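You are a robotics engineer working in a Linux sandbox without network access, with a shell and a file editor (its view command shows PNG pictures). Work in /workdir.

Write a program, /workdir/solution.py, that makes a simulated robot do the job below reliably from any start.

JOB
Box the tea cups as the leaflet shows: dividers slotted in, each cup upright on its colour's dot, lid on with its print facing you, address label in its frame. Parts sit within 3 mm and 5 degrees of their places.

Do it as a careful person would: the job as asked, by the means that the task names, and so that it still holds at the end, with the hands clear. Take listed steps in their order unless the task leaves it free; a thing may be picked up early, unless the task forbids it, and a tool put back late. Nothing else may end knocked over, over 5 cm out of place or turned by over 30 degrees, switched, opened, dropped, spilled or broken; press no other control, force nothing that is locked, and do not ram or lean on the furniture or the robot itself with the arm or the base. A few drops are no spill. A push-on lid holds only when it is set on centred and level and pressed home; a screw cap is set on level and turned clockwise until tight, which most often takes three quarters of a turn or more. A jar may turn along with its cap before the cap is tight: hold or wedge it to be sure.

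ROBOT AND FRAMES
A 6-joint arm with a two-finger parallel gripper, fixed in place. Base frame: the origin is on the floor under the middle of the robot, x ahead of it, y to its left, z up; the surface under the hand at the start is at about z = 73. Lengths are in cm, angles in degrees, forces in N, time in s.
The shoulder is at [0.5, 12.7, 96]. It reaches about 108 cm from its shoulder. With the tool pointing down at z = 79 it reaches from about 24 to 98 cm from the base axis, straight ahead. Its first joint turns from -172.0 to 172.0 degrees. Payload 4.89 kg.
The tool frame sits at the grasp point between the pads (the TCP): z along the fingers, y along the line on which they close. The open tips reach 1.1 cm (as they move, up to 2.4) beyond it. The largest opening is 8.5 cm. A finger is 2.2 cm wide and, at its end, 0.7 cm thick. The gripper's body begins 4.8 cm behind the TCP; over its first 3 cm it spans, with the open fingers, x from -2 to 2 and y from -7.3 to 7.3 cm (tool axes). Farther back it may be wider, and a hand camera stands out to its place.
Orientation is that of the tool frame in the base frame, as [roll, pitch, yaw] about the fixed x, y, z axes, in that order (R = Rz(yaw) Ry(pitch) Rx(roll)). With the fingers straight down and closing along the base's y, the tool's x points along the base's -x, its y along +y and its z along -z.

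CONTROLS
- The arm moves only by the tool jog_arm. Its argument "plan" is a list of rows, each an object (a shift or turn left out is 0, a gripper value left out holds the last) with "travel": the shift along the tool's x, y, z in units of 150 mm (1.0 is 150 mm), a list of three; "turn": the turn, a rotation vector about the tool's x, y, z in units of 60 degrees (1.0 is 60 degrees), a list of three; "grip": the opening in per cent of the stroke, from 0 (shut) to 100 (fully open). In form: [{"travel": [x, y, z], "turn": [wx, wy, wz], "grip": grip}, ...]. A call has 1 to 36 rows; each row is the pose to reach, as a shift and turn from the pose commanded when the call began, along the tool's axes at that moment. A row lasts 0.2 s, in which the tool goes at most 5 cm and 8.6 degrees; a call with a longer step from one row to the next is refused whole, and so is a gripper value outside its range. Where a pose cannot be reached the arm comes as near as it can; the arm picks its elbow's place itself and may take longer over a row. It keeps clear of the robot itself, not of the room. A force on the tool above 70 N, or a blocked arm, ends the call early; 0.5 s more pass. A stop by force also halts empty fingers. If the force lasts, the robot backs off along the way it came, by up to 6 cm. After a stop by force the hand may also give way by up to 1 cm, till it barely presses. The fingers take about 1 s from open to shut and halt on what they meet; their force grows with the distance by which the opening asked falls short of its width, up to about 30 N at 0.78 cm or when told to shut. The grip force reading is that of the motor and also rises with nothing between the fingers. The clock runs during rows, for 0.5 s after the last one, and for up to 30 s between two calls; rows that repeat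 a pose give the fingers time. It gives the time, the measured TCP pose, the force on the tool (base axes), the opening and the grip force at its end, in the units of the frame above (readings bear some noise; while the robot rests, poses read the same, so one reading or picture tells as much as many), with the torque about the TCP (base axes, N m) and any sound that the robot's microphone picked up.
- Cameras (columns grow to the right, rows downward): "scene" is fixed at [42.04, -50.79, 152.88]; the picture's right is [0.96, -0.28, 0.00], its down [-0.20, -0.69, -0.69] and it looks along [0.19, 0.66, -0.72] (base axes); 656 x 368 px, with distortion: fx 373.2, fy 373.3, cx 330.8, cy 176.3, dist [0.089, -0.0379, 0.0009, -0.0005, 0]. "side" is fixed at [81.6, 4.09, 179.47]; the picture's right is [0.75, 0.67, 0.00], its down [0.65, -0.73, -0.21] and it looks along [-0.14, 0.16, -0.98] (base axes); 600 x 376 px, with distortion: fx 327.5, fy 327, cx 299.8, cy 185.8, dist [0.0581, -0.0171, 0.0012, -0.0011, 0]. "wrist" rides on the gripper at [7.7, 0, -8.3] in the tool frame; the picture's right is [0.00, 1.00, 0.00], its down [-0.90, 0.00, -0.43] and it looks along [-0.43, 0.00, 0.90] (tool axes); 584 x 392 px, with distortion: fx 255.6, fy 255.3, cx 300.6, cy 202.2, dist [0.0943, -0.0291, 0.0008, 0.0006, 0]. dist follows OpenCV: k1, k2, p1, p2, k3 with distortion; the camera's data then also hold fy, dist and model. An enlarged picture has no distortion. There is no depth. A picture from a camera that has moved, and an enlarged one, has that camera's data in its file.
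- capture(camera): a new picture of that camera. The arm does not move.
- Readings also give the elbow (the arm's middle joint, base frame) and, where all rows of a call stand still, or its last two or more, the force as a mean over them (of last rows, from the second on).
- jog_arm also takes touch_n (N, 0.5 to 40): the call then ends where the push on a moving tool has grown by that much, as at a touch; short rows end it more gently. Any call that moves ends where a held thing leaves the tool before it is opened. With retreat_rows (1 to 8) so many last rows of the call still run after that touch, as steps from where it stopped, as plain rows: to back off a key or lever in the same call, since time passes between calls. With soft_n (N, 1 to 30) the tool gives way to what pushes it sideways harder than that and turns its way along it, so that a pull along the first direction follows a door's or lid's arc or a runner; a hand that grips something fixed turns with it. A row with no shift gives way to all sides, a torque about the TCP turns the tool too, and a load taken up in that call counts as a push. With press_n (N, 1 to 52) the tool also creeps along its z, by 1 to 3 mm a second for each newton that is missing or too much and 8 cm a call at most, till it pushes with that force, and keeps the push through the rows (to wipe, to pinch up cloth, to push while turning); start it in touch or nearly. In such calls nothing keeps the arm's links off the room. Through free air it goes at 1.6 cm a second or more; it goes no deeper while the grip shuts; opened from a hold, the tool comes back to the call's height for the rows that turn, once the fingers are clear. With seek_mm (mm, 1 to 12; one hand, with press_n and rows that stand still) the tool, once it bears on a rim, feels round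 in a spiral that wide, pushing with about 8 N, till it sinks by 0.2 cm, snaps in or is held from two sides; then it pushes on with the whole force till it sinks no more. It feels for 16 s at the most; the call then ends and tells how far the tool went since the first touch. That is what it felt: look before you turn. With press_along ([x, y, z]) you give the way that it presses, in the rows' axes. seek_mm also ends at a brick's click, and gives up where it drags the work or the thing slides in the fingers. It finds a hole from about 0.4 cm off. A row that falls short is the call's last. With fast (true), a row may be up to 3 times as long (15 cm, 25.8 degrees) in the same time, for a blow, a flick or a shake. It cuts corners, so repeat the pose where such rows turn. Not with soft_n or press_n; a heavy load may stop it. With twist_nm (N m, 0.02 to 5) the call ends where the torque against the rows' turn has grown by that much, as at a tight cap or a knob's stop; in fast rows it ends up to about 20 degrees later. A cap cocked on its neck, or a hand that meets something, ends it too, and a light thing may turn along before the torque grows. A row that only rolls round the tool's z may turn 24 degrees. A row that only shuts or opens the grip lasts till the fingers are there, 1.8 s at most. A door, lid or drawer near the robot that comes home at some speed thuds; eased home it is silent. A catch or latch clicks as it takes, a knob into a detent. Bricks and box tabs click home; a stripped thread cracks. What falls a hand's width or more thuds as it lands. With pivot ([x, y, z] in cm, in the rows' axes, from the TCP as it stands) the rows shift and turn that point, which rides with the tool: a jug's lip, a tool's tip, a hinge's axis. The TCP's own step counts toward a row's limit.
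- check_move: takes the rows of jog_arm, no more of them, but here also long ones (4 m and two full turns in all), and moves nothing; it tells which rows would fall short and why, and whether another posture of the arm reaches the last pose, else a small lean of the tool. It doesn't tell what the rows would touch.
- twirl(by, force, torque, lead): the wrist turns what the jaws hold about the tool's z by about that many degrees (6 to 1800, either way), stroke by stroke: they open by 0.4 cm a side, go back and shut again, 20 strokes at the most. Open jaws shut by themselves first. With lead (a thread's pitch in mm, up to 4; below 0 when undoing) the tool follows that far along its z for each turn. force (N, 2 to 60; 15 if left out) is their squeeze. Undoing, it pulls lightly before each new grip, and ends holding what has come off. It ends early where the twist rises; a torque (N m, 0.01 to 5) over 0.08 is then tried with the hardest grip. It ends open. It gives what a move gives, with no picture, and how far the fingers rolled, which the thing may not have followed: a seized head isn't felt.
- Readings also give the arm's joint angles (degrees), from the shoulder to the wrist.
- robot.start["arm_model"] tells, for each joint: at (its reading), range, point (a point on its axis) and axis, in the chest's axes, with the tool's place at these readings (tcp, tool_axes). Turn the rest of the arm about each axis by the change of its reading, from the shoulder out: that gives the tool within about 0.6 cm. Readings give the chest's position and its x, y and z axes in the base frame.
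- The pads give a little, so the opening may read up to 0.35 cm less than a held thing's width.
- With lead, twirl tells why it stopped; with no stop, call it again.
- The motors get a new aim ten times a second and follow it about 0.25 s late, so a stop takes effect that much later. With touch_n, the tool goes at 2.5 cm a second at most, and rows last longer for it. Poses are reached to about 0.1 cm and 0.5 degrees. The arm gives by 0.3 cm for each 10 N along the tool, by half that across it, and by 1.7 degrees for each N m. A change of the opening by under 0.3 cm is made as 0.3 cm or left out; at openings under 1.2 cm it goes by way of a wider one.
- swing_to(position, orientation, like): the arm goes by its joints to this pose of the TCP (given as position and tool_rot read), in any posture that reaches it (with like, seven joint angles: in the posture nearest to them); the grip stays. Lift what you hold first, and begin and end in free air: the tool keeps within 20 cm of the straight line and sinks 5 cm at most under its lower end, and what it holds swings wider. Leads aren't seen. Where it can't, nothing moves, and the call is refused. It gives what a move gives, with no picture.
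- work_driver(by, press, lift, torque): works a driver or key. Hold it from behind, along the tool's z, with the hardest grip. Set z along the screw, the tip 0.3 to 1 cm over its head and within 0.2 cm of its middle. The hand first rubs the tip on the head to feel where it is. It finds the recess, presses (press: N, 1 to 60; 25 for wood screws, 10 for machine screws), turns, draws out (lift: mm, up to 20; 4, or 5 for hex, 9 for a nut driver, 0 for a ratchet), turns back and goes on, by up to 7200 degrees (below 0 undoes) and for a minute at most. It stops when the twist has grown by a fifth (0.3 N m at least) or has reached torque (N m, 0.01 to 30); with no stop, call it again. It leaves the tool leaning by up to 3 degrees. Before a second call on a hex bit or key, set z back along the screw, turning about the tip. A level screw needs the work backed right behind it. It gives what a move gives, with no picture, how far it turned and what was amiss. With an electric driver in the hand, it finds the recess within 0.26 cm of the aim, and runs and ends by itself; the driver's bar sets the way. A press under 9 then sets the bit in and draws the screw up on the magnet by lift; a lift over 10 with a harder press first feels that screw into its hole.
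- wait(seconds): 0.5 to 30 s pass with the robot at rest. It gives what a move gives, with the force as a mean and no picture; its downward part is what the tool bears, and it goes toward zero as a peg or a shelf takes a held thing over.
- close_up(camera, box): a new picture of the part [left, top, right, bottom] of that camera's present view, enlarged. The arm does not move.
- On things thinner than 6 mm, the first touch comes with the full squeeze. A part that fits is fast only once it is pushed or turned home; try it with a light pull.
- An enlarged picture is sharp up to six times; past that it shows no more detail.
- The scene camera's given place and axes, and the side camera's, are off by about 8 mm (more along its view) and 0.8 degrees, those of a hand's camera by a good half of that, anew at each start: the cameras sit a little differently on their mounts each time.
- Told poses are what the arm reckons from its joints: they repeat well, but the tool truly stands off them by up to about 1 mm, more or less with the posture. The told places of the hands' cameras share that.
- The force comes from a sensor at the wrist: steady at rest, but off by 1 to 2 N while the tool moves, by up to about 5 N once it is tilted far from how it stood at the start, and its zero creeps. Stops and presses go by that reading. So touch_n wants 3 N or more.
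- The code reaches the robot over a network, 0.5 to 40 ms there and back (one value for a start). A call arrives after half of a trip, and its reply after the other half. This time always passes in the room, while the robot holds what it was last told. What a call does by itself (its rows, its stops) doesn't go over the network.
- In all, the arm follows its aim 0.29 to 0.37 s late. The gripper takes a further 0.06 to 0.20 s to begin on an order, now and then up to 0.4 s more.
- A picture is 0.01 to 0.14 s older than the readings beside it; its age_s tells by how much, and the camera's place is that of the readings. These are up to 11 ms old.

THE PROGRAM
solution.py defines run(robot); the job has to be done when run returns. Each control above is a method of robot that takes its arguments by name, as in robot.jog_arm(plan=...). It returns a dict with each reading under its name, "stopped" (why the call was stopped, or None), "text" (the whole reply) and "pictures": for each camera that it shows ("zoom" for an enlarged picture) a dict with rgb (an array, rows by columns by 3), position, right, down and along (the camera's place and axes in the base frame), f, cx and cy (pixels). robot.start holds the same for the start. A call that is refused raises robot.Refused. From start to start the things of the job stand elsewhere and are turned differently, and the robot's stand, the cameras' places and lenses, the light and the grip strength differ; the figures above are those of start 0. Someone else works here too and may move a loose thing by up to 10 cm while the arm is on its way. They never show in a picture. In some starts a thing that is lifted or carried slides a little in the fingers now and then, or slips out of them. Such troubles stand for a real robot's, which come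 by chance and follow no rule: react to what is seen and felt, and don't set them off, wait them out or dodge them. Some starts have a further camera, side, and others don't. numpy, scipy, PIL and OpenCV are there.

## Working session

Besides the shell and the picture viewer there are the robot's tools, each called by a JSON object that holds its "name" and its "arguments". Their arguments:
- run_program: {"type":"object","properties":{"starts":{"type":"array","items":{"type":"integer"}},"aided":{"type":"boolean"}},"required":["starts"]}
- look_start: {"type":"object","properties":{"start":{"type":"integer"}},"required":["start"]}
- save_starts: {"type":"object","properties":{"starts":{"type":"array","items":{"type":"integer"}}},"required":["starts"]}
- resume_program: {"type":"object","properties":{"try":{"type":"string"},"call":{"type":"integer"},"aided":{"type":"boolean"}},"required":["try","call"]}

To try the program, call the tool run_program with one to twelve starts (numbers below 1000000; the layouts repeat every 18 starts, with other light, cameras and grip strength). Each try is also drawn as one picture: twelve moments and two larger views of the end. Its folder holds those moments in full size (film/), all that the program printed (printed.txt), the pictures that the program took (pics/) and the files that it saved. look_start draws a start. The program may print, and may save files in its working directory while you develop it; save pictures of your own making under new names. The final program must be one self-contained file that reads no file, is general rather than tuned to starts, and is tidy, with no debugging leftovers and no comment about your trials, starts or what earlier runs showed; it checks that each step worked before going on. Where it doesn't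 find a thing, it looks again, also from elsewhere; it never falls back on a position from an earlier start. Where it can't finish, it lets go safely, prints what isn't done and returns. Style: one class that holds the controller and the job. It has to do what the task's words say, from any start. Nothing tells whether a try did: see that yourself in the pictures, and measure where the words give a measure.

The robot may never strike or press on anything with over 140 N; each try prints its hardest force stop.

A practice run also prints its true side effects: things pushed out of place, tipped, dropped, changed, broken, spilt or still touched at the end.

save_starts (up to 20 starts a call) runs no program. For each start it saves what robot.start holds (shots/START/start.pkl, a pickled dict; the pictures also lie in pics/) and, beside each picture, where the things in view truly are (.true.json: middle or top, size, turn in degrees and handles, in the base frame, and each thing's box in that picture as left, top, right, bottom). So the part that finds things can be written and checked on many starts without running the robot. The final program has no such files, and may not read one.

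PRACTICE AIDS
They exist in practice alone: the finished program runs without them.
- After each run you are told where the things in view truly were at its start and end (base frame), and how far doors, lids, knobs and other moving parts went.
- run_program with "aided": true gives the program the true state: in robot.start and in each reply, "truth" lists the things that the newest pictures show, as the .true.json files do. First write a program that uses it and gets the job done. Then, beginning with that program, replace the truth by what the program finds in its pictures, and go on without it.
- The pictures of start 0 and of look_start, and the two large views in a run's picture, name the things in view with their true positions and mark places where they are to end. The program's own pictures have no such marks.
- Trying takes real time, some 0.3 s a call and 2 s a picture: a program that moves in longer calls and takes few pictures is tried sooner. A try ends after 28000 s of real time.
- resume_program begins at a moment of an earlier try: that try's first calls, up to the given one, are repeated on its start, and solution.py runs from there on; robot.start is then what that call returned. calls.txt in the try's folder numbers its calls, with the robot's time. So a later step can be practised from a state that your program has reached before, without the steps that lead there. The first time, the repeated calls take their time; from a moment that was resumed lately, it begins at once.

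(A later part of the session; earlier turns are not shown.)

```bash
cd /workdir && sed -n 1,420p solution.py
```

```text
"""Pack ten tea cups into their gift box: dividers, cups, lid, address label.

Lengths are in cm, angles in degrees, forces in N; places are in the base frame.
"""
from collections import Counter
from contextlib import suppress
from functools import partial
from itertools import product, starmap, takewhile
from types import SimpleNamespace

import cv2
import numpy as np
from scipy import ndimage
from scipy.optimize import least_squares
from scipy.signal import fftconvolve
from scipy.spatial.transform import Rotation

X, Y, Z = np.eye(3)

# The hand; a step is the way gone in one row of a move.
STROKE = 8.5
CAMERA_AT = np.array([7.7, 0.0, -8.3])
CAMERA_TILT = 25.4
ROLL_LIMIT = 168.0
FREE_STEP, CARRY_STEP = 3.4, 1.0
LOOSE_PLAY, TIGHT_PLAY = 1.8, 0.75
TRIES = 5

# The box; heights count from the table, and the far row of cells comes first.
TABLE_ABOUT = 73.0
FLOOR, WALL = 1.3, 5.3
PITCH = 4.9
DOT_RADIUS = 1.41
BOX_HALF = np.array([5.57, 12.9])
CELLS = np.array([[row * PITCH / 2, col * PITCH, 0.0] for row in (1, -1) for col in range(-2, 3)])
HUES = {"red": 358, "yellow": 45, "green": 140, "blue": 220}

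# The parts.
LONG, SHORT = 25.0, 10.3
NOTCHES = PITCH * np.array([-1.5, -0.5, 0.5, 1.5])
DIVIDER_HEIGHT, DIVIDER_THICKNESS = 4.0, 0.3
RACK_TOP, RACK_HEIGHT = 4.48, 2.2
CUP_HEIGHT, CUP_WAIST, CUP_RADIUS, CUP_BORE, CUP_FOOT = 6.2, 5.3, 2.1, 1.75, 1.66
LID_HALF, LID_HEIGHT, LID_SEAT = np.array([13.25, 5.93]), 6.9, 1.2
HANDLE_HALF, HANDLE_HEIGHT = np.array([3.1, 0.7]), 2.7
FRAME_AT, FRAME_HALF, FRAME_LINE = 8.42, np.array([4.1, 2.9]), 0.2
LABEL_HALF, LABEL_HEIGHT = np.array([3.7, 2.5]), 3.52
LABEL_THIRD, LABEL_PINCH, LABEL_PLAY, LABEL_CREEP = 2.47, 2.05, 1.0, 0.06
LEAFLET_WIDTH, LEAFLET_LEAN = 42.8, 60.0

# Slopes of the label's far, middle and near third as it is let down, and as the hand then stands up over it.
LETTING_DOWN = np.vstack([np.linspace((62, 62, 62), (0, 21, 62), 12), (0, 15, 62), (0, 10, 62)])
STANDING_UP = np.linspace((0, 10, 62), (0, 4, 102), 12)

# Shifts along the box's x and y, and twists, tried in turn where a part meets a rim.
NUDGES = np.array([(0, 0, 0), (0, 1, 0), (0, -1, 0), (1, 0, 0), (-1, 0, 0), (0, 0, 1), (0, 0, -1),
                   (1, 1, 0), (-1, -1, 0), (-1, 1, 0), (1, -1, 0),
                   (0, 2, 0), (0, -2, 0), (2, 0, 0), (-2, 0, 0)]) * (0.12, 0.11, 0.5)


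# -------------------------------------------------------------------- geometry

def turn(axis, degrees):
    """Rotation matrix about a unit axis."""
    return Rotation.from_rotvec(np.asarray(axis, float) * degrees, degrees=True).as_matrix()


def turn_vector(matrix):
    return Rotation.from_matrix(matrix).as_rotvec(degrees=True)


def heading(vector):
    return np.degrees(np.arctan2(vector[1], vector[0]))


def wrap(angle, period=360.0):
    return (angle + period / 2) % period - period / 2


def angle_between(first, second):
    return np.degrees(np.arctan2(np.linalg.norm(np.cross(first, second)), first @ second))


def rotation_onto(first, second):
    """The least rotation that turns the first direction into the second."""
    axis = np.cross(first, second)
    return turn(axis / max(np.linalg.norm(axis), 1e-12), angle_between(first, second))


def flat(vector):
    """Length in the horizontal plane."""
    return np.linalg.norm(np.asarray(vector)[..., :2], axis=-1)


def within(miss, distance, degrees):
    """Whether a miss, a shift with a turn, is known and no greater than this."""
    return bool(miss) and flat(miss[0]) < distance and abs(miss[1]) < degrees


def at_height(point, z):
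    return np.array([point[0], point[1], z], float)


def outside(along, across, half):
    """The distance beyond a rectangle's outline; below 0 within it."""
    return np.maximum(np.abs(along) - half[0], np.abs(across) - half[1])


def circle(count):
    angles = np.arange(count) * 2 * np.pi / count
    return np.stack([np.cos(angles), np.sin(angles), np.zeros(count)], 1)


def rectangle(half, step=0.25, inset=0.35):
    """Points on the outline of a level rectangle, with their anticlockwise tangents."""
    points, tangents = [], []
    for quarter in range(4):
        out, ahead = turn(Z, 90 * quarter)[:, :2].T
        span = half[1 - quarter % 2] - inset
        for t in np.linspace(-span, span, int(2 * span / step)):
            points.append(out * half[quarter % 2] + ahead * t)
            tangents.append(ahead)
    return np.array(points), np.array(tangents)


def placed(outline, place, axes):
    return place + outline[0] @ axes.T, outline[1] @ axes.T


def level_grid(centre, half, step):
    """Points of a level plane round the centre; rows run along x and columns along y."""
    xs, ys = (np.arange(-int(h / step), int(h / step) + 1) * step for h in np.broadcast_to(half, 2))
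    return np.asarray(centre, float) + xs[:, None, None] * X + ys[None, :, None] * Y


# -------------------------------------------------------------------- the hand

def facing(yaw=0.0, pitch=0.0, lean=0.0):
    """Tool axes, fingers down. At yaw 0 the camera is on the robot's side; pitch below 0 points away from it.

    The lean is the slope of the line on which the jaws close.
    """
    return Rotation.from_euler("ZXY", [yaw, lean, pitch], degrees=True).as_matrix() * [-1.0, 1.0, -1.0]


def pinching(yaw, elevation):
    """Tool axes that point along the yaw and down by the elevation, with one finger over the other."""
    return turn(Z, yaw) @ turn(Y, elevation - 90) @ facing(90)


def tip_reach(opening):
    """How far the fingertips stand beyond the TCP at this opening."""
    return np.sqrt(5.71 ** 2 - (opening / 2 - 0.6) ** 2) - 3.28


def hand_points(opening):
    """Points on the hand's surface, in the tool frame."""
    half, tip = opening / 2, tip_reach(opening)
    profile = np.array([(3.75, 0, -10), (2.0, 0, -7.8), (2.0, 0, -4.8), (2.0, half + 0.4, -1.8), (1.1, half, -1.6),
                        (1.1, half, tip), (1.1, half + 0.7, tip), (1.1, half + 1.3, tip - 0.8), (1.4, half + 1.3, -1.2),
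                        (1.4, half + 3.2, -2.2), (2.0, max(half + 3.7, 6.2), -5.5), (2.0, 7.3, -7.8),
                        (3.75, 3.75, -10)])
    camera = np.array([(3.75, 1.5, -9.3), (6.3, 1.5, -9.3), (8.8, 1.5, -8.2), (9.8, 1.5, -10.6), (7.3, 1.5, -11.7)])
    cable = np.array([(-2.0, 1.5, -8.2), (-5.7, 1.5, -8.2), (-5.7, 1.5, -12.0)])

    def dense(corners):
        return np.concatenate([np.linspace(a, b, 4)[:-1] for a, b in zip(corners, corners[1:])] + [corners[-1:]])

    return np.concatenate([dense(profile) * (x, y, 1) for x in (-1, 0, 1) for y in (-1, 1)]
                          + [dense(part) * (1, y, 1) for part in (camera, cable) for y in (-1, 0, 1)])


# -------------------------------------------------------------------- pictures

def make_view(picture, mount=np.zeros(6), opening=STROKE):
    """A picture with its camera model; mount corrects the told place and axes of the camera."""
    left, _, right = np.linalg.svd(np.array([picture[k] for k in ("right", "down", "along")], float).T)
    view = SimpleNamespace(
        rgb=np.asarray(picture["rgb"], np.float32), opening=opening,
        told_place=np.array(picture["position"], float), told_axes=left @ right,
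        focal=np.array([picture["f"], picture.get("fy", picture["f"])], float),
        middle=np.array([picture["cx"], picture["cy"]], float),
        dist=np.array(picture.get("dist", np.zeros(5)), float))
    remount(view, mount)
    return view


def remount(view, mount):
    view.place = view.told_place + view.told_axes @ mount[:3]
    view.axes = view.told_axes @ Rotation.from_rotvec(mount[3:], degrees=True).as_matrix()


def project(view, points):
    """Pixels of the points; those behind or far beside the camera land outside the picture."""
    local = (np.asarray(points, float) - view.place) @ view.axes
    depth = np.maximum(local[..., 2], 1e-3)
    x, y = local[..., 0] / depth, local[..., 1] / depth
    k1, k2, p1, p2, k3 = view.dist
    r = np.minimum(x * x + y * y, 2.5)
    gain = 1 + r * (k1 + r * (k2 + r * k3))
    bent = np.stack([x * gain + np.clip(2 * p1 * x * y + p2 * (r + 2 * x * x), -0.1, 0.1),
                     y * gain + np.clip(2 * p2 * x * y + p1 * (r + 2 * y * y), -0.1, 0.1)], -1)
    return np.clip(bent * view.focal + view.middle, -1e4, 1e4)


def in_picture(view, points):
    pixels = project(view, points)
    return np.all((pixels >= 2) & (pixels <= np.array(view.rgb.shape[1::-1]) - 3), axis=-1)


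def shows(view, points):
    """Whether the points lie in the picture and clear of the fingers: above, between or beside them."""
    local = (np.asarray(points, float) - view.place) @ view.axes
    depth = np.maximum(local[..., 2], 1e-3)
    aside, down = np.abs(local[..., 0]) / depth, local[..., 1] / depth
    above, between = down < 0.08 + 0.006 * view.opening, aside < view.opening / 24
    beside = (aside > 0.16 + view.opening / 10) & (down < 0.27)
    return in_picture(view, points) & (above | between | beside)


def sample(view, points):
    """Colours at a two-dimensional array of points."""
    pixels = project(view, points).astype(np.float32)
    colours = cv2.remap(view.rgb, pixels[..., 0], pixels[..., 1], cv2.INTER_CUBIC, borderMode=cv2.BORDER_REPLICATE)
    return np.clip(colours, 0, 255)


# -------------------------------------------------------------------- colours

def light(rgb):
    return np.log(rgb + 12)


def saturation(rgb):
    return (rgb.max(-1) - rgb.min(-1)) / (rgb.max(-1) + 12)


def hue(rgb):
    return np.degrees(np.arctan2(np.sqrt(3) * (rgb[..., 1] - rgb[..., 2]),
                                 2 * rgb[..., 0] - rgb[..., 1] - rgb[..., 2])) % 360


def colour_name(rgb):
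    """The name of the prevailing colour among the samples."""
    rgb = np.median(rgb.reshape(-1, 3), axis=0)
    if (rgb.max() - rgb.min()) / (rgb.max() + 3) < 0.36:
        return "white"
    return min(HUES, key=lambda name: abs(wrap(hue(rgb) - HUES[name])))


def tinted(rgb, middle, spread, least):
    """From 0 to 1, how surely a colour has about that hue and at least that saturation."""
    return (np.clip((saturation(rgb) - least) / 0.1, 0, 1)
            * np.clip((spread - np.abs(wrap(hue(rgb) - middle))) / 8, 0, 1))


def card_brown(rgb):
    return tinted(rgb, 32, 24, 0.15)


def maroon(rgb):
    return tinted(rgb, 350, 24, 0.2)


# -------------------------------------------------------------------- fitting outlines

def slope(values, step, order=1, blur=0.7):
    """A derivative along each row of samples, per pixel; the samples lie step pixels apart."""
    return ndimage.gaussian_filter1d(values, blur / step, 1, order=order, mode="nearest") / step ** order


def peak_offsets(score, offsets):
    """For each row of scores, the offset of its peak (between the samples) and the peak's height."""
    rows = np.arange(len(score))
    best = np.clip(np.argmax(score, 1), 1, score.shape[1] - 2)
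    before, peak, after = score[rows, best - 1], score[rows, best], score[rows, best + 1]
    shift = np.clip(0.5 * (after - before) / np.maximum(2 * peak - before - after, 1e-9), -1, 1)
    return offsets[best] + shift * (offsets[1] - offsets[0]), peak


def any_edge(rgb, step, _scale):
    """An edge between any two colours, taken in linear light so that blur does not draw it to its darker side."""
    linear = rgb ** 2
    return np.linalg.norm(slope(linear, step), axis=-1) / (2 * linear.mean((1, 2))[:, None] + 290)


def rising_edge(rgb, step, _scale):
    return slope(np.sqrt(rgb.max(-1)), step) / 4


def paper_edge(rgb, step, _scale):
    white = rgb.min(-1)
    return -2 * slope(white, step) / (white.max(1, keepdims=True) + 12)


def gold_line(rgb, step, scale):
    """How clearly the frame's line runs through each sample, at scale pixels to the centimetre."""
    blur = max(0.8, 0.4 * FRAME_LINE * scale)
    return -slope(np.sqrt(np.maximum(rgb[..., 1] - 0.6 * rgb[..., 2], 0) + 4) / 3, step, 2, blur) * blur ** 2


def fit_outline(views, model, state, reaches, response, weights=None):
    """Fit a model's edges to the pictures. The model gives points and tangents for a state and a view.

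    Returns the state and the share of the model's visible points that found an edge where the fit puts it.
    """
    start = state = np.array(state, float)
    weights = np.full(len(state), 0.05) if weights is None else np.asarray(weights)
    for reach in reaches:
        marks, count = [], 0
        for view in views:
            points, tangents = model(state, view)
            index = np.flatnonzero(shows(view, points))
            if len(index) < 3:
                continue
            pixels = project(view, points[index])
            normals = (project(view, points[index] + 0.01 * tangents[index]) - pixels)[:, ::-1] * [-1, 1]
            normals /= np.linalg.norm(normals, axis=1, keepdims=True) + 1e-12
            scale = view.focal[0] / np.median((points[index] - view.place) @ view.axes[:, 2])
            span = max(reach * scale, 1.2)
            offsets = np.linspace(-1, 1, 81) * (span + 3 + 0.15 * scale)
            rays = (pixels[:, None] + normals[:, None] * offsets[None, :, None]).astype(np.float32)
            rgb = cv2.remap(view.rgb, rays[..., 0], rays[..., 1], cv2.INTER_CUBIC, borderMode=cv2.BORDER_REPLICATE)
            inside = np.abs(offsets) <= span
            shift, strength = peak_offsets(
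                response(np.clip(rgb, 0, 255), offsets[1] - offsets[0], scale)[:, inside], offsets[inside])
            found = (strength > 0.04) & (np.abs(shift) < 0.95 * span)
            marks.append((view, index[found], (pixels + normals * shift[:, None])[found], normals[found], scale))
            count += len(index)
        if count == 0 or sum(len(mark[1]) for mark in marks) < 2 * len(state):
            return state, 0.0

        def misfit(state):
            return np.concatenate([np.sum((project(view, model(state, view)[0][index]) - pixels) * normals, 1) / scale
                                   for view, index, pixels, normals, scale in marks] + [weights * (state - start)])

        fit = least_squares(misfit, state, loss="cauchy", f_scale=reach / 5)
        state = fit.x
    limits = np.concatenate([np.full(len(mark[1]), max(0.05, 0.6 / mark[4])) for mark in marks])
    return state, np.sum(np.abs(fit.fun[:len(limits)]) < limits) / count


def fit_level(views, outline, thing, reaches, response):
    """The place and yaw near the thing's at which a level outline fits the pictures; its size may give a little."""
    height = thing.place[2]
    state, share = fit_outline(views, lambda p, _: placed(outline, at_height(p, height), turn(Z, p[2]) * p[3]),
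                               [*thing.place[:2], thing.yaw, 1], reaches, response, [0.05, 0.05, 0.005, 5])
    return SimpleNamespace(place=at_height(state, height), yaw=state[2], share=share * (abs(state[3] - 1) < 0.04))


# -------------------------------------------------------------------- matching templates

def edge_field(rgb):
    """The direction of the edges in a picture as doubled angles, of length near 1 where an edge is clear."""
    logs = ndimage.gaussian_filter(light(rgb), (0.8, 0.8, 0))
    slopes = np.gradient(logs, axis=0) + 1j * np.gradient(logs, axis=1)
    return np.sum(slopes ** 2, -1) / (np.sum(np.abs(slopes) ** 2, -1) + 0.04 ** 2)


def blend(views, grid, feature, margin=0.0):
    """A feature of the pictures on a level grid, averaged over the views; the steepest and least glaring count most."""
    total, seen = 0.0, 1e-4
    step = grid[1, 0, 0] - grid[0, 0, 0]
    for view in views:
        rgb = sample(view, grid)
        clear = ndimage.uniform_filter(np.float32(shows(view, grid)), 2 * int(margin / step) + 1, mode="nearest") > 0.9
        glare = ndimage.uniform_filter(np.float32(rgb.max(-1) > 240), int(4 / step))
        steepness = (view.place[2] - grid[0, 0, 2]) / np.linalg.norm(grid - view.place, axis=-1)
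        weight = clear * steepness ** 3 * (1.05 - glare) ** 2
        total, seen = total + weight * feature(rgb), seen + weight
    return total / seen


def radii(radius, step):
    """Offsets of a square kernel as complex numbers."""
    ticks = np.arange(-int(radius / step) - 1, int(radius / step) + 2) * step
    return ticks[:, None] + 1j * ticks[None, :]


def mean_over(mask):
    return mask / np.sum(mask)


def match(grid, radius, yaws, *layers):
    """Slide a turning template over the grid. A layer is a feature map and its weights at (along, across).

    An edge field counts as 1 on edges across the yaw and -1 on edges along it.
    Returns the best score at each place and the yaw that gave it.
    """
    offsets = radii(radius, grid[1, 0, 0] - grid[0, 0, 0])
    best, best_yaw = np.full(grid.shape[:2], -np.inf), np.zeros(grid.shape[:2])
    for yaw in yaws:
        spin = np.exp(-1j * np.radians(yaw))
        local = offsets * spin
        score = sum(cv2.filter2D(np.float32((feature * spin ** 2).real if np.iscomplexobj(feature) else feature), -1,
                                 np.float32(weights(local.real, local.imag)), borderType=cv2.BORDER_CONSTANT)
                    for feature, weights in layers)
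        best_yaw[score > best] = yaw
        best = np.maximum(best, score)
    return best, best_yaw


def peaks(score, least, spacing):
    """Indices of the local maxima above the least score, the highest first."""
    found = np.argwhere((score == ndimage.maximum_filter(score, spacing)) & (score > least))
    return sorted(map(tuple, found), key=lambda index: -score[index])


# -------------------------------------------------------------------- finding the box and the leaflet

def find_dot_grid(view, centre, half):
    """The likeliest middle and turn of the two rows of coloured dots, with a score."""
    step = 0.25
    grid = level_grid(at_height(centre, TABLE_ABOUT + FLOOR), half, step)
    rgb = sample(view, grid)
    vivid = np.clip(saturation(rgb), 0.2, 0.5) / 0.3 * in_picture(view, grid)
    r = np.abs(radii(2.3, step))
    inner, outer = r < 1.1, (r > 1.7) & (r < 2.3)
    spots = np.clip(fftconvolve(vivid, inner / inner.sum() - outer / outer.sum(), "same"), 0, 0.7)
    best = (0.0, None, 0.0)
```

```bash
cd /workdir && sed -n 420,830p solution.py
```

```text
    best = (0.0, None, 0.0)
    for yaw in range(-30, 31, 3):
        score = sum(ndimage.shift(spots, -cell[:2] / step, order=0) for cell in CELLS @ turn(Z, yaw).T) / 0.7
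        index = np.unravel_index(np.argmax(score), score.shape)
        if score[index] > best[0]:
            best = (score[index], grid[index], float(yaw))
    return best


def find_dot(view, centre, reach):
    """The middle of the dark ring round a dot near this place, or None where too little of it shows."""
    rays = circle(40)
    for span in (reach, 0.3, 0.25):
        offsets = np.linspace(max(DOT_RADIUS - span, 0.3), DOT_RADIUS + span, 41)
        points = centre + rays[:, None] * offsets[None, :, None]
        if not in_picture(view, points).all():
            return None
        logs = light(sample(view, points).max(-1))
        ridge = ndimage.gaussian_filter1d(logs, 0.08 / (offsets[1] - offsets[0]), axis=1, order=2, mode="nearest")
        ring = centre + rays * peak_offsets(ridge, offsets)[0][:, None]
        fit = least_squares(lambda p: np.append(flat(ring[:, :2] - p[:2]) - p[2], 0.3 * (p[2] - DOT_RADIUS)),
                            [centre[0], centre[1], DOT_RADIUS], loss="cauchy", f_scale=0.04)
        centre = at_height(fit.x, centre[2])
    return centre if np.mean(np.abs(fit.fun) < 0.06) > 0.8 and abs(fit.x[2] - DOT_RADIUS) < 0.15 else None


def find_leaflet(views, centre, half):
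    """The middle of the leaflet's lower edge, which lies at the centre's height, and the way it leans back."""
    grid = level_grid(centre, half, 0.25)

    def brighter(rgb):
        return np.clip(ndimage.gaussian_filter(light(rgb.min(-1)), 1, order=(1, 0)) / 0.06, -1, 1)

    def foot(along, across):
        strip, past = np.exp(-(along / 0.3) ** 2), np.abs(across) - LEAFLET_WIDTH / 2
        return mean_over(strip * (past < 0)) - 0.3 * mean_over(strip * (past > 0.3) * (past < 3))

    score, yaw = match(grid, LEAFLET_WIDTH / 2 + 3, np.arange(-20, 20.1, 1), (blend(views, grid, brighter), foot))
    index = np.unravel_index(np.argmax(score), score.shape)
    up, side, _ = (turn(Z, yaw[index]) @ turn(Y, -LEAFLET_LEAN)).T
    ys = np.arange(-50, 50, 0.2)
    sheet = grid[index] + np.arange(1, 12)[:, None, None] * up + ys[:, None] * side
    rises = [slope(light(sample(view, sheet).min(-1)), 1, blur=2) * shows(view, sheet) for view in views]
    rise = np.clip(np.array(rises) / 0.06, -1, 1).mean((0, 1))
    width = round(LEAFLET_WIDTH / 0.2)
    middle = ys[np.argmax(rise[:-width] - rise[width:])] + LEAFLET_WIDTH / 2
    return SimpleNamespace(place=grid[index] + side * middle, yaw=yaw[index], score=score[index])


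# -------------------------------------------------------------------- finding dividers

def thin_lines(rgb):
    """From 0 to 1, how clearly a thin bright line of the dividers' colour runs through each sample."""
    logs = light(rgb[..., :2]).mean(-1)
    xx, xy, yy = (ndimage.gaussian_filter(logs, 1.3, order=order) for order in ((2, 0), (1, 1), (0, 2)))
    brown = np.maximum(card_brown(rgb), card_brown(ndimage.gaussian_filter(rgb, (2, 2, 0))))
    on_lid = ndimage.maximum_filter(ndimage.grey_opening(maroon(rgb), 3), 9)
    return np.clip((np.hypot(xx - yy, 2 * xy) - xx - yy) / 0.08, 0, 1) * brown * (1 - on_lid)


def find_dividers(views, centre, half, length):
    """Standing dividers of this length whose top edges lie at the centre's height, the clearest first."""
    grid = level_grid(centre, half, 0.12)

    def weights(along, across):
        strip, past = np.exp(-(across / 0.16) ** 2), np.abs(along) - length / 2
        return mean_over(strip * (past < 0)) - 0.5 * mean_over(strip * (past > 0.2) * (past < 1.5))

    score, yaw = match(grid, length / 2 + 1.5, range(0, 180, 2), (blend(views, grid, thin_lines), weights))
    return [SimpleNamespace(place=grid[index], yaw=yaw[index], length=length, score=score[index])
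            for index in peaks(score, 0.3, int(6 / 0.12))]


def measure_divider(view, divider):
    """The divider's place and yaw from a picture taken nearly in its plane, or None where it is not there."""
    along, across, _ = turn(Z, divider.yaw).T
    half = divider.length / 2
    ts, ss = np.arange(-half + 0.2, half - 0.1, 0.1), np.arange(-50, 51) * 0.025
    pixel = np.linalg.norm(divider.place - view.place) / view.focal[0]
    rgb = sample(view, divider.place + ts[:, None, None] * along + ss[None, :, None] * across)
    edges = np.minimum(np.linalg.norm(slope(light(rgb), 0.025 / pixel), axis=-1), 0.3)
    tops = np.sqrt(np.roll(edges, 6, 1) * np.roll(edges, -6, 1)) * card_brown(rgb) * light(rgb[..., 0])
    ends = np.arange(-36, 37) / 2
    first, last = (grid[..., None] for grid in np.meshgrid(ends, ends, indexing="ij"))
    columns = 50 + first + (last - first) * (ts + half) / (2 * half)
    score = ndimage.map_coordinates(tops, [np.arange(len(ts)) + 0 * columns, columns], order=1).mean(-1)
    first, last = ends[list(np.unravel_index(np.argmax(score), score.shape))] * 0.025
    yaw = divider.yaw + np.degrees((last - first) / (2 * half))
    place, along = divider.place + across * (first + last) / 2, turn(Z, yaw) @ X

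    # Its place along that line comes from the long one's notches, or from the short one's end away from the camera.
    offsets = np.arange(-60, 61) * 0.025
    if divider.length == LONG:
        rgb = sample(view, place + along * np.add.outer(NOTCHES, offsets)[..., None])
        marks = slope(light(rgb[..., 0]), 0.025, 2, 0.15) / 200
    else:
        lanes = across * np.array([-0.06, 0, 0.06])[:, None, None]
        rgb = sample(view, place + along * (half + offsets)[:, None] + lanes)
        tint = rgb[..., 0] - rgb[..., 2]
        marks = -slope(tint, 0.025 / pixel, blur=1.0) / max(tint.max(), 5) / 3
    (shift,), (strength,) = peak_offsets(marks.sum(0)[None, 10:-10], offsets[10:-10])
    if score.max() < 0.4 or strength < 0.04:
        return None
    return SimpleNamespace(place=place + along * shift, yaw=yaw, length=divider.length)


# -------------------------------------------------------------------- finding cups

def upright(cup):
    return cup.axis[2] > 0.95


def cup_middle(cup):
    return cup.place - cup.axis * CUP_HEIGHT / 2


def bore_outline(centre):
    rays = circle(48)
    return centre + rays * CUP_BORE, np.cross(Z, rays)


def cup_outline(rim, axis, view):
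    """Points and tangents on the silhouette of a cup."""
    side = np.cross(axis, view.place - rim)
    side /= np.linalg.norm(side)
    arc = np.linspace(0.3, np.pi - 0.3, 14)
    profiles = [(np.linspace(0.2, CUP_WAIST - 0.1, 12), np.full(12, CUP_RADIUS)),
                np.linspace((CUP_WAIST, CUP_RADIUS), (CUP_HEIGHT, CUP_FOOT), 6)[1:-1].T]
    curves = [rim - np.outer(depths, axis) + np.outer(widths, side) * sign
              for depths, widths in profiles for sign in (1, -1)]
    for end, radius, out in ((rim, CUP_RADIUS, axis), (rim - axis * CUP_HEIGHT, CUP_FOOT, -axis)):
        bulge = np.cross(axis, side) * np.sign((view.place - end) @ out)
        curves.append(end + radius * (np.outer(np.cos(arc), side) + np.outer(np.sin(arc), bulge)))
    return np.concatenate(curves), np.concatenate([np.gradient(curve, axis=0) for curve in curves])


def find_cups(views, centre, half):
    """Upright cups whose rims lie at the centre's height, the clearest first."""
    grid = level_grid(centre, half, 0.1)
    offsets = radii(CUP_RADIUS + 0.3, 0.1)
    ring = sum(np.exp(-((np.abs(offsets) - radius) / 0.1) ** 2) for radius in (CUP_BORE, CUP_RADIUS))
    kernel = mean_over(ring) * np.exp(-2j * np.angle(offsets))
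    score = blend(views, grid, lambda rgb: fftconvolve(edge_field(rgb), kernel, "same").real, 1.8)
    cups = []
    for index in peaks(score, 0.57, 35):
        watching = [view for view in views if shows(view, bore_outline(grid[index])[0]).mean() > 0.8]
        place, share = fit_outline(watching, lambda p, _: bore_outline(at_height(p, centre[2])), grid[index][:2],
                                   (0.25, 0.12), rising_edge)
        place = at_height(place, centre[2])
        if score[index] + share > 1.1:
            inside = place + circle(24)[None] * np.array([1.3, 1.6, 1.9])[:, None, None]
            colour = colour_name(np.array([sample(view, inside) for view in watching]))
            cups.append(SimpleNamespace(place=place, axis=Z, colour=colour))
    return cups


def find_fallen_cups(views, centre, half):
    """Places at the centre's height, with yaws and scores, where something like a cup lies on its side."""
    grid = level_grid(centre, half, 0.15)

    def outline(along, across):
        sides = np.exp(-((np.abs(across) - CUP_RADIUS) / 0.25) ** 2) * (np.abs(along) < 2.5)
        ends = np.exp(-((np.abs(along) - CUP_HEIGHT / 2) / 0.5) ** 2) * (np.abs(across) < 1.3)
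        return 0.7 * mean_over(ends) - mean_over(sides)

    score, yaw = match(grid, 5, range(0, 180, 6), (blend(views, grid, edge_field, 0.6), outline))
    return [SimpleNamespace(place=grid[index], yaw=yaw[index], score=score[index]) for index in peaks(score, 0.7, 20)]


def fit_fallen_cup(views, middle, yaw):
    """The cup that lies about there, with its mouth whichever way along the yaw fits better; None if none does."""
    def pose(state):
        axis = turn(Z, state[3]) @ turn(Y, state[4]) @ X
        return state[:3] + axis * CUP_HEIGHT / 2, axis

    views = sorted((view for view in views if shows(view, middle + circle(8) * 3).all()),
                   key=lambda view: np.linalg.norm(view.place - middle))[:5]
    state, share = max((fit_outline(views, lambda state, view: cup_outline(*pose(state), view), [*middle, way, 0],
                                    (0.8, 0.4, 0.2), any_edge, [0.05, 0.05, 0.3, 0.003, 0.02])
                        for way in (yaw, yaw + 180)), key=lambda fit: fit[1])
    if share < 0.5:
        return None
    rim, axis = pose(state)
    top = state[:3] + np.linspace(-2, 2, 9)[:, None, None] * axis + circle(6) * 0.8 + Z * 1.6
    return SimpleNamespace(place=rim, axis=axis, colour=colour_name(np.array([sample(view, top) for view in views])))


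# -------------------------------------------------------------------- gripping cups

def cup_grips(cup, play):
    """Ways to grip a cup, each with a cost: across it near the mouth; a lying one also lower, or from end to end.

    The TCP's place and the pinch, midway between the pads, count from the rim; the squaring turns the cup to the pads.
    """
    def grip(axes, pinch, width, play, bite, cost, squaring=np.eye(3)):
        cost += 4 * abs(axes[2, 1]) + abs(abs(heading(-axes[:, 0])) - 45) / 400
        return SimpleNamespace(axes=axes, pinch=pinch, tcp=pinch - axes[:, 2] * (tip_reach(width) - bite), width=width,
                               opening=width + play, cost=cost, squaring=squaring)

    skews = (0, 12, -12, 24, -24, 32, -32)
    if upright(cup):
        yaws, leans, shifts = np.arange(-175, 180, 5), skews, (0,)
    else:
        lengthwise = heading(cup.axis) + np.array([0, 180])
        yaws, leans, shifts = np.add.outer(lengthwise, skews).ravel(), range(-32, 33, 4), (0, 1.2, 2.4)
        for yaw, pitch, aside, bite in product(lengthwise + 90, range(-60, 61, 10), (-0.7, 0, 0.7), (1.1, 0.4)):
            axes = facing(yaw, pitch)
            pinch = axes[:, 0] * aside - cup.axis * CUP_HEIGHT / 2
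            yield grip(axes, pinch, CUP_HEIGHT, 1.0, bite, 5 - bite + abs(aside) + abs(pitch) / 45)
    for yaw, pitch, lean in product(yaws, range(-65, 66, 5), leans):
        axes = facing(yaw, pitch, lean)
        slant, skew = angle_between(-axes[:, 2], cup.axis), axes[:, 1] @ cup.axis
        depth = 0.9 + 1.1 * np.sin(np.radians(slant))
        squaring = rotation_onto(cup.axis, cup.axis - axes[:, 1] * skew)
        for shift, (gap, bite, cost) in product(shifts, ((play, 1.0, 0), (TIGHT_PLAY, 0.5, 2.5))):
            cost += (slant > 2) + slant / 45 + 5 * abs(skew) * (1 - cup.axis[2]) + shift
            gap = max(gap, TIGHT_PLAY + 3.5 * abs(skew))
            yield grip(axes, -cup.axis * (depth + shift), 2 * CUP_RADIUS, gap, bite, cost, squaring)


# -------------------------------------------------------------------- finding the lid and the label

def find_lid(views, centre, half):
    """The lid whose top lies at the centre's height; its yaw points from the handle to the frame."""
    grid = level_grid(centre, half, 0.25)

    def top(along, across):
        beyond = outside(along, across, LID_HALF)
        return mean_over(beyond < 0) - 0.5 * mean_over((beyond > 0.2) * (beyond < 1.5))

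    def frame(along, across):
        beyond = np.abs(outside(along - FRAME_AT, across, FRAME_HALF))
        return mean_over(beyond < 0.25) - mean_over((beyond > 0.5) * (beyond < 1.0))

    def card(rgb):
        return ndimage.grey_closing(maroon(rgb), 5)

    def gilding(rgb):
        logs = light(rgb[..., 1])
        return np.clip((logs - ndimage.grey_opening(logs, 5)) / 0.4, 0, 1) * ndimage.maximum_filter(maroon(rgb), 5)

    score, yaw = match(grid, 17, range(0, 360, 3),
                       (blend(views, grid, card), top), (blend(views, grid, gilding), frame))
    index = np.unravel_index(np.argmax(score), score.shape)
    return SimpleNamespace(place=grid[index], yaw=yaw[index], score=score[index])


def fit_lid(views, lid, reaches):
    """The lid's pose, fitted to the line of its frame from a guess; None where the pictures don't bear it out."""
    points, tangents = rectangle(FRAME_HALF)
    outline = points + X * FRAME_AT, tangents

    def pose(state):
        return lid.place + lid.axes @ state[:3], lid.axes @ turn(state[3:], 1)

    state, share = fit_outline(views, lambda state, _: placed(outline, *pose(state)), np.zeros(6), reaches, gold_line,
                               [0.05, 0.05, 0.05, 0.02, 0.01, 0.01])
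    place, axes = pose(state)
    return SimpleNamespace(place=place, axes=axes, yaw=heading(axes[:, 0])) if share > 0.6 else None


def find_labels(views, centre, half):
    """Places where a label may lie at the centre's height, the clearest first; the yaw is the way its text reads."""
    grid = level_grid(centre, half, 0.15)

    def paper(rgb):
        logs = light(rgb.min(-1))
        sheet = ndimage.grey_closing(logs, 7)
        return np.clip((logs - ndimage.minimum_filter(sheet, 9)) / 0.12, 0, 1) * (saturation(rgb) < 0.2)

    def ink(rgb):
        logs = light(rgb.max(-1))
        return np.clip((ndimage.grey_closing(logs, 7) - logs) / 0.2, 0, 1)

    def margin(along, across):
        beyond = outside(along, across, LABEL_HALF)
        return mean_over((beyond < -0.08) * (beyond > -0.4)) - mean_over((beyond > 0.1) * (beyond < 0.45))

    def barcode(along, across):
        bars = outside(along, across + 1.4, (2.5, 0.45)) < 0
        return mean_over(bars) - mean_over(np.abs(outside(along, across, LABEL_HALF)) < 0.3)

    score, yaw = match(grid, 5.2, range(0, 360, 4),
                       (blend(views, grid, paper), margin), (blend(views, grid, ink), barcode))
    return [SimpleNamespace(place=grid[index], yaw=yaw[index], score=score[index]) for index in peaks(score, 0.3, 60)]


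def fit_label(view, near, thirds, reach=0.45):
    """The level label within reach of a guess, fitted by the outline of these thirds; None where it is not seen."""
    points, tangents = rectangle(LABEL_HALF, 0.15, 0.25)
    part = np.isin(np.round(points[:, 0] / LABEL_THIRD), thirds)
    label = fit_level([view], (points[part], tangents[part]), near, np.geomspace(reach, 0.12, 4), paper_edge)
    margin = label.place + (points[part] * 0.9) @ turn(Z, label.yaw).T
    return label if label.share > 0.7 and colour_name(sample(view, margin[None])) == "white" else None


def label_path(goal, slopes):
    """Tool poses that give the label's thirds these slopes while its far edge rests where it is to end.

    The goal has the label's place and yaw, and the depth to which its near third is pinched.
    """
    along = turn(Z, goal.yaw) @ X
    lengths = LABEL_THIRD + np.array([0, 0, tip_reach(0) - goal.pinch])
    runs, rises = np.cos(np.radians(slopes)) @ lengths, np.sin(np.radians(slopes)) @ lengths
    return [(goal.place + along * (LABEL_HALF[0] - back) + Z * rise, pinching(goal.yaw, row[2]))
            for back, rise, row in zip(runs, rises, slopes)]


# -------------------------------------------------------------------- the controller and the job

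class Trouble(Exception):
    """A step did not work."""


class CupBoxer:
    """The arm's controller and the packing job."""

    def __init__(self, robot):
        self.robot = robot
        self.reading = robot.start
        self.aim, self.aim_axes = self.pose()
        self.mount = np.zeros(6)
        self.balance = np.ones(3)
        self.table = TABLE_ABOUT
        self.box = self.box_axes = self.box_yaw = self.dot_colours = None
        self.lid = self.leaflet = self.ground = self.load = None
        self.cups, self.dividers, self.racks, self.labels = [], [], [], []
        self.measure_arm(robot.start)

    # ---------------------------------------------------------------- the arm

    def measure_arm(self, start):
        """Link lengths from the arm's model."""
        model = start["arm_model"]
        points, axes = np.array(model["point"]), np.array(model["axis"])
        side = axes[1]

        def in_plane(vector):
            return np.linalg.norm(vector - side * (vector @ side))

        wrist = points[5] + axes[5] * ((points[6] - points[5]) @ axes[5])
        self.arm = SimpleNamespace(
            shoulder=np.array(start["chest position"]) + points[0],
            length=in_plane(points[3] - points[1]) + in_plane(points[4] - points[3]),
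            offset=(wrist - points[0]) @ side,
            link=np.linalg.norm(wrist - points[5]),
            tool=np.linalg.norm(np.array(model["tcp"]) - wrist))

    def posture(self, place, axes):
        """How the arm stands for a pose: the reach left over, the last joint's angle and the wrist's joints."""
        arm = self.arm
        wrist = place - axes[:, 2] * arm.tool
        out = wrist - arm.shoulder
        side = turn(Z, heading(out) - np.degrees(np.arcsin(min(1.0, arm.offset / flat(out))))) @ Y
        link = np.cross(axes[:, 2], side)
        link /= np.linalg.norm(link)
        bend = wrist - link * arm.link
        forearm = bend - side * arm.offset
        roll = np.degrees(np.arctan2(axes[:, 1] @ link, -axes[:, 0] @ link))
        return SimpleNamespace(spare=arm.length - np.linalg.norm(forearm - arm.shoulder), roll=roll,
                               joints=np.array([wrist, bend, (bend + forearm) / 2, forearm]))

    def reaches(self, place, axes, spare=0.3):
        posture = self.posture(place, axes)
        return posture.spare > spare and abs(posture.roll) < ROLL_LIMIT

    def within_reach(self, place, axes, spare=1.0):
        """The place, drawn toward the robot as far as the arm needs."""
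        place = np.array(place, float)
        inward = at_height(self.arm.shoulder - place, 0)
        inward /= np.linalg.norm(inward)
        for _ in range(200):
            if self.posture(place, axes).spare > spare:
                break
            place += inward * 0.25
        return place

    def pose(self):
        return (np.array(self.reading["position"], float),
                Rotation.from_euler("xyz", self.reading["tool_rot"], degrees=True).as_matrix())

    def row(self, place, axes):
        """A pose as a row of a move."""
        return {"travel": (self.aim_axes.T @ (place - self.aim) / 15).tolist(),
                "turn": (turn_vector(self.aim_axes.T @ axes) / 60).tolist()}

    def meets_itself(self, place, axes):
        return "robot's body" in self.robot.check_move(plan=[self.row(place, axes)])["text"]

    def follow(self, poses, opening=None, free=True, **options):
        """Run through the poses, one to a row. Returns why the arm stopped early, or None."""
        while poses:
            rows = list(takewhile(lambda row: np.linalg.norm(row["turn"]) < 140 / 60, starmap(self.row, poses[:36])))
            if opening is not None:
                rows[0]["grip"] = float(np.clip(100 * opening / STROKE, 0, 100))
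            self.reading = self.robot.jog_arm(plan=rows, **options)
            self.aim, self.aim_axes = poses[len(rows) - 1]
            poses = poses[len(rows):]
            place, axes = self.pose()
            twist = turn_vector(axes @ self.aim_axes.T)
            miss = max(np.linalg.norm(place - self.aim) / 0.25, np.linalg.norm(twist) / 0.7)
            stop = self.reading["stopped"] or (free and miss > 3 and "the arm fell short")
            if stop or free:
                # The rows count from the robot's own aim, so the aim kept here is eased toward the readings.
                trust = 1.0 if stop or miss > 1 else 0.2
                self.aim = self.aim + trust * (place - self.aim)
                self.aim_axes = turn(twist, trust) @ self.aim_axes
            self.check_load()
            if stop:
                return stop
        return None
```

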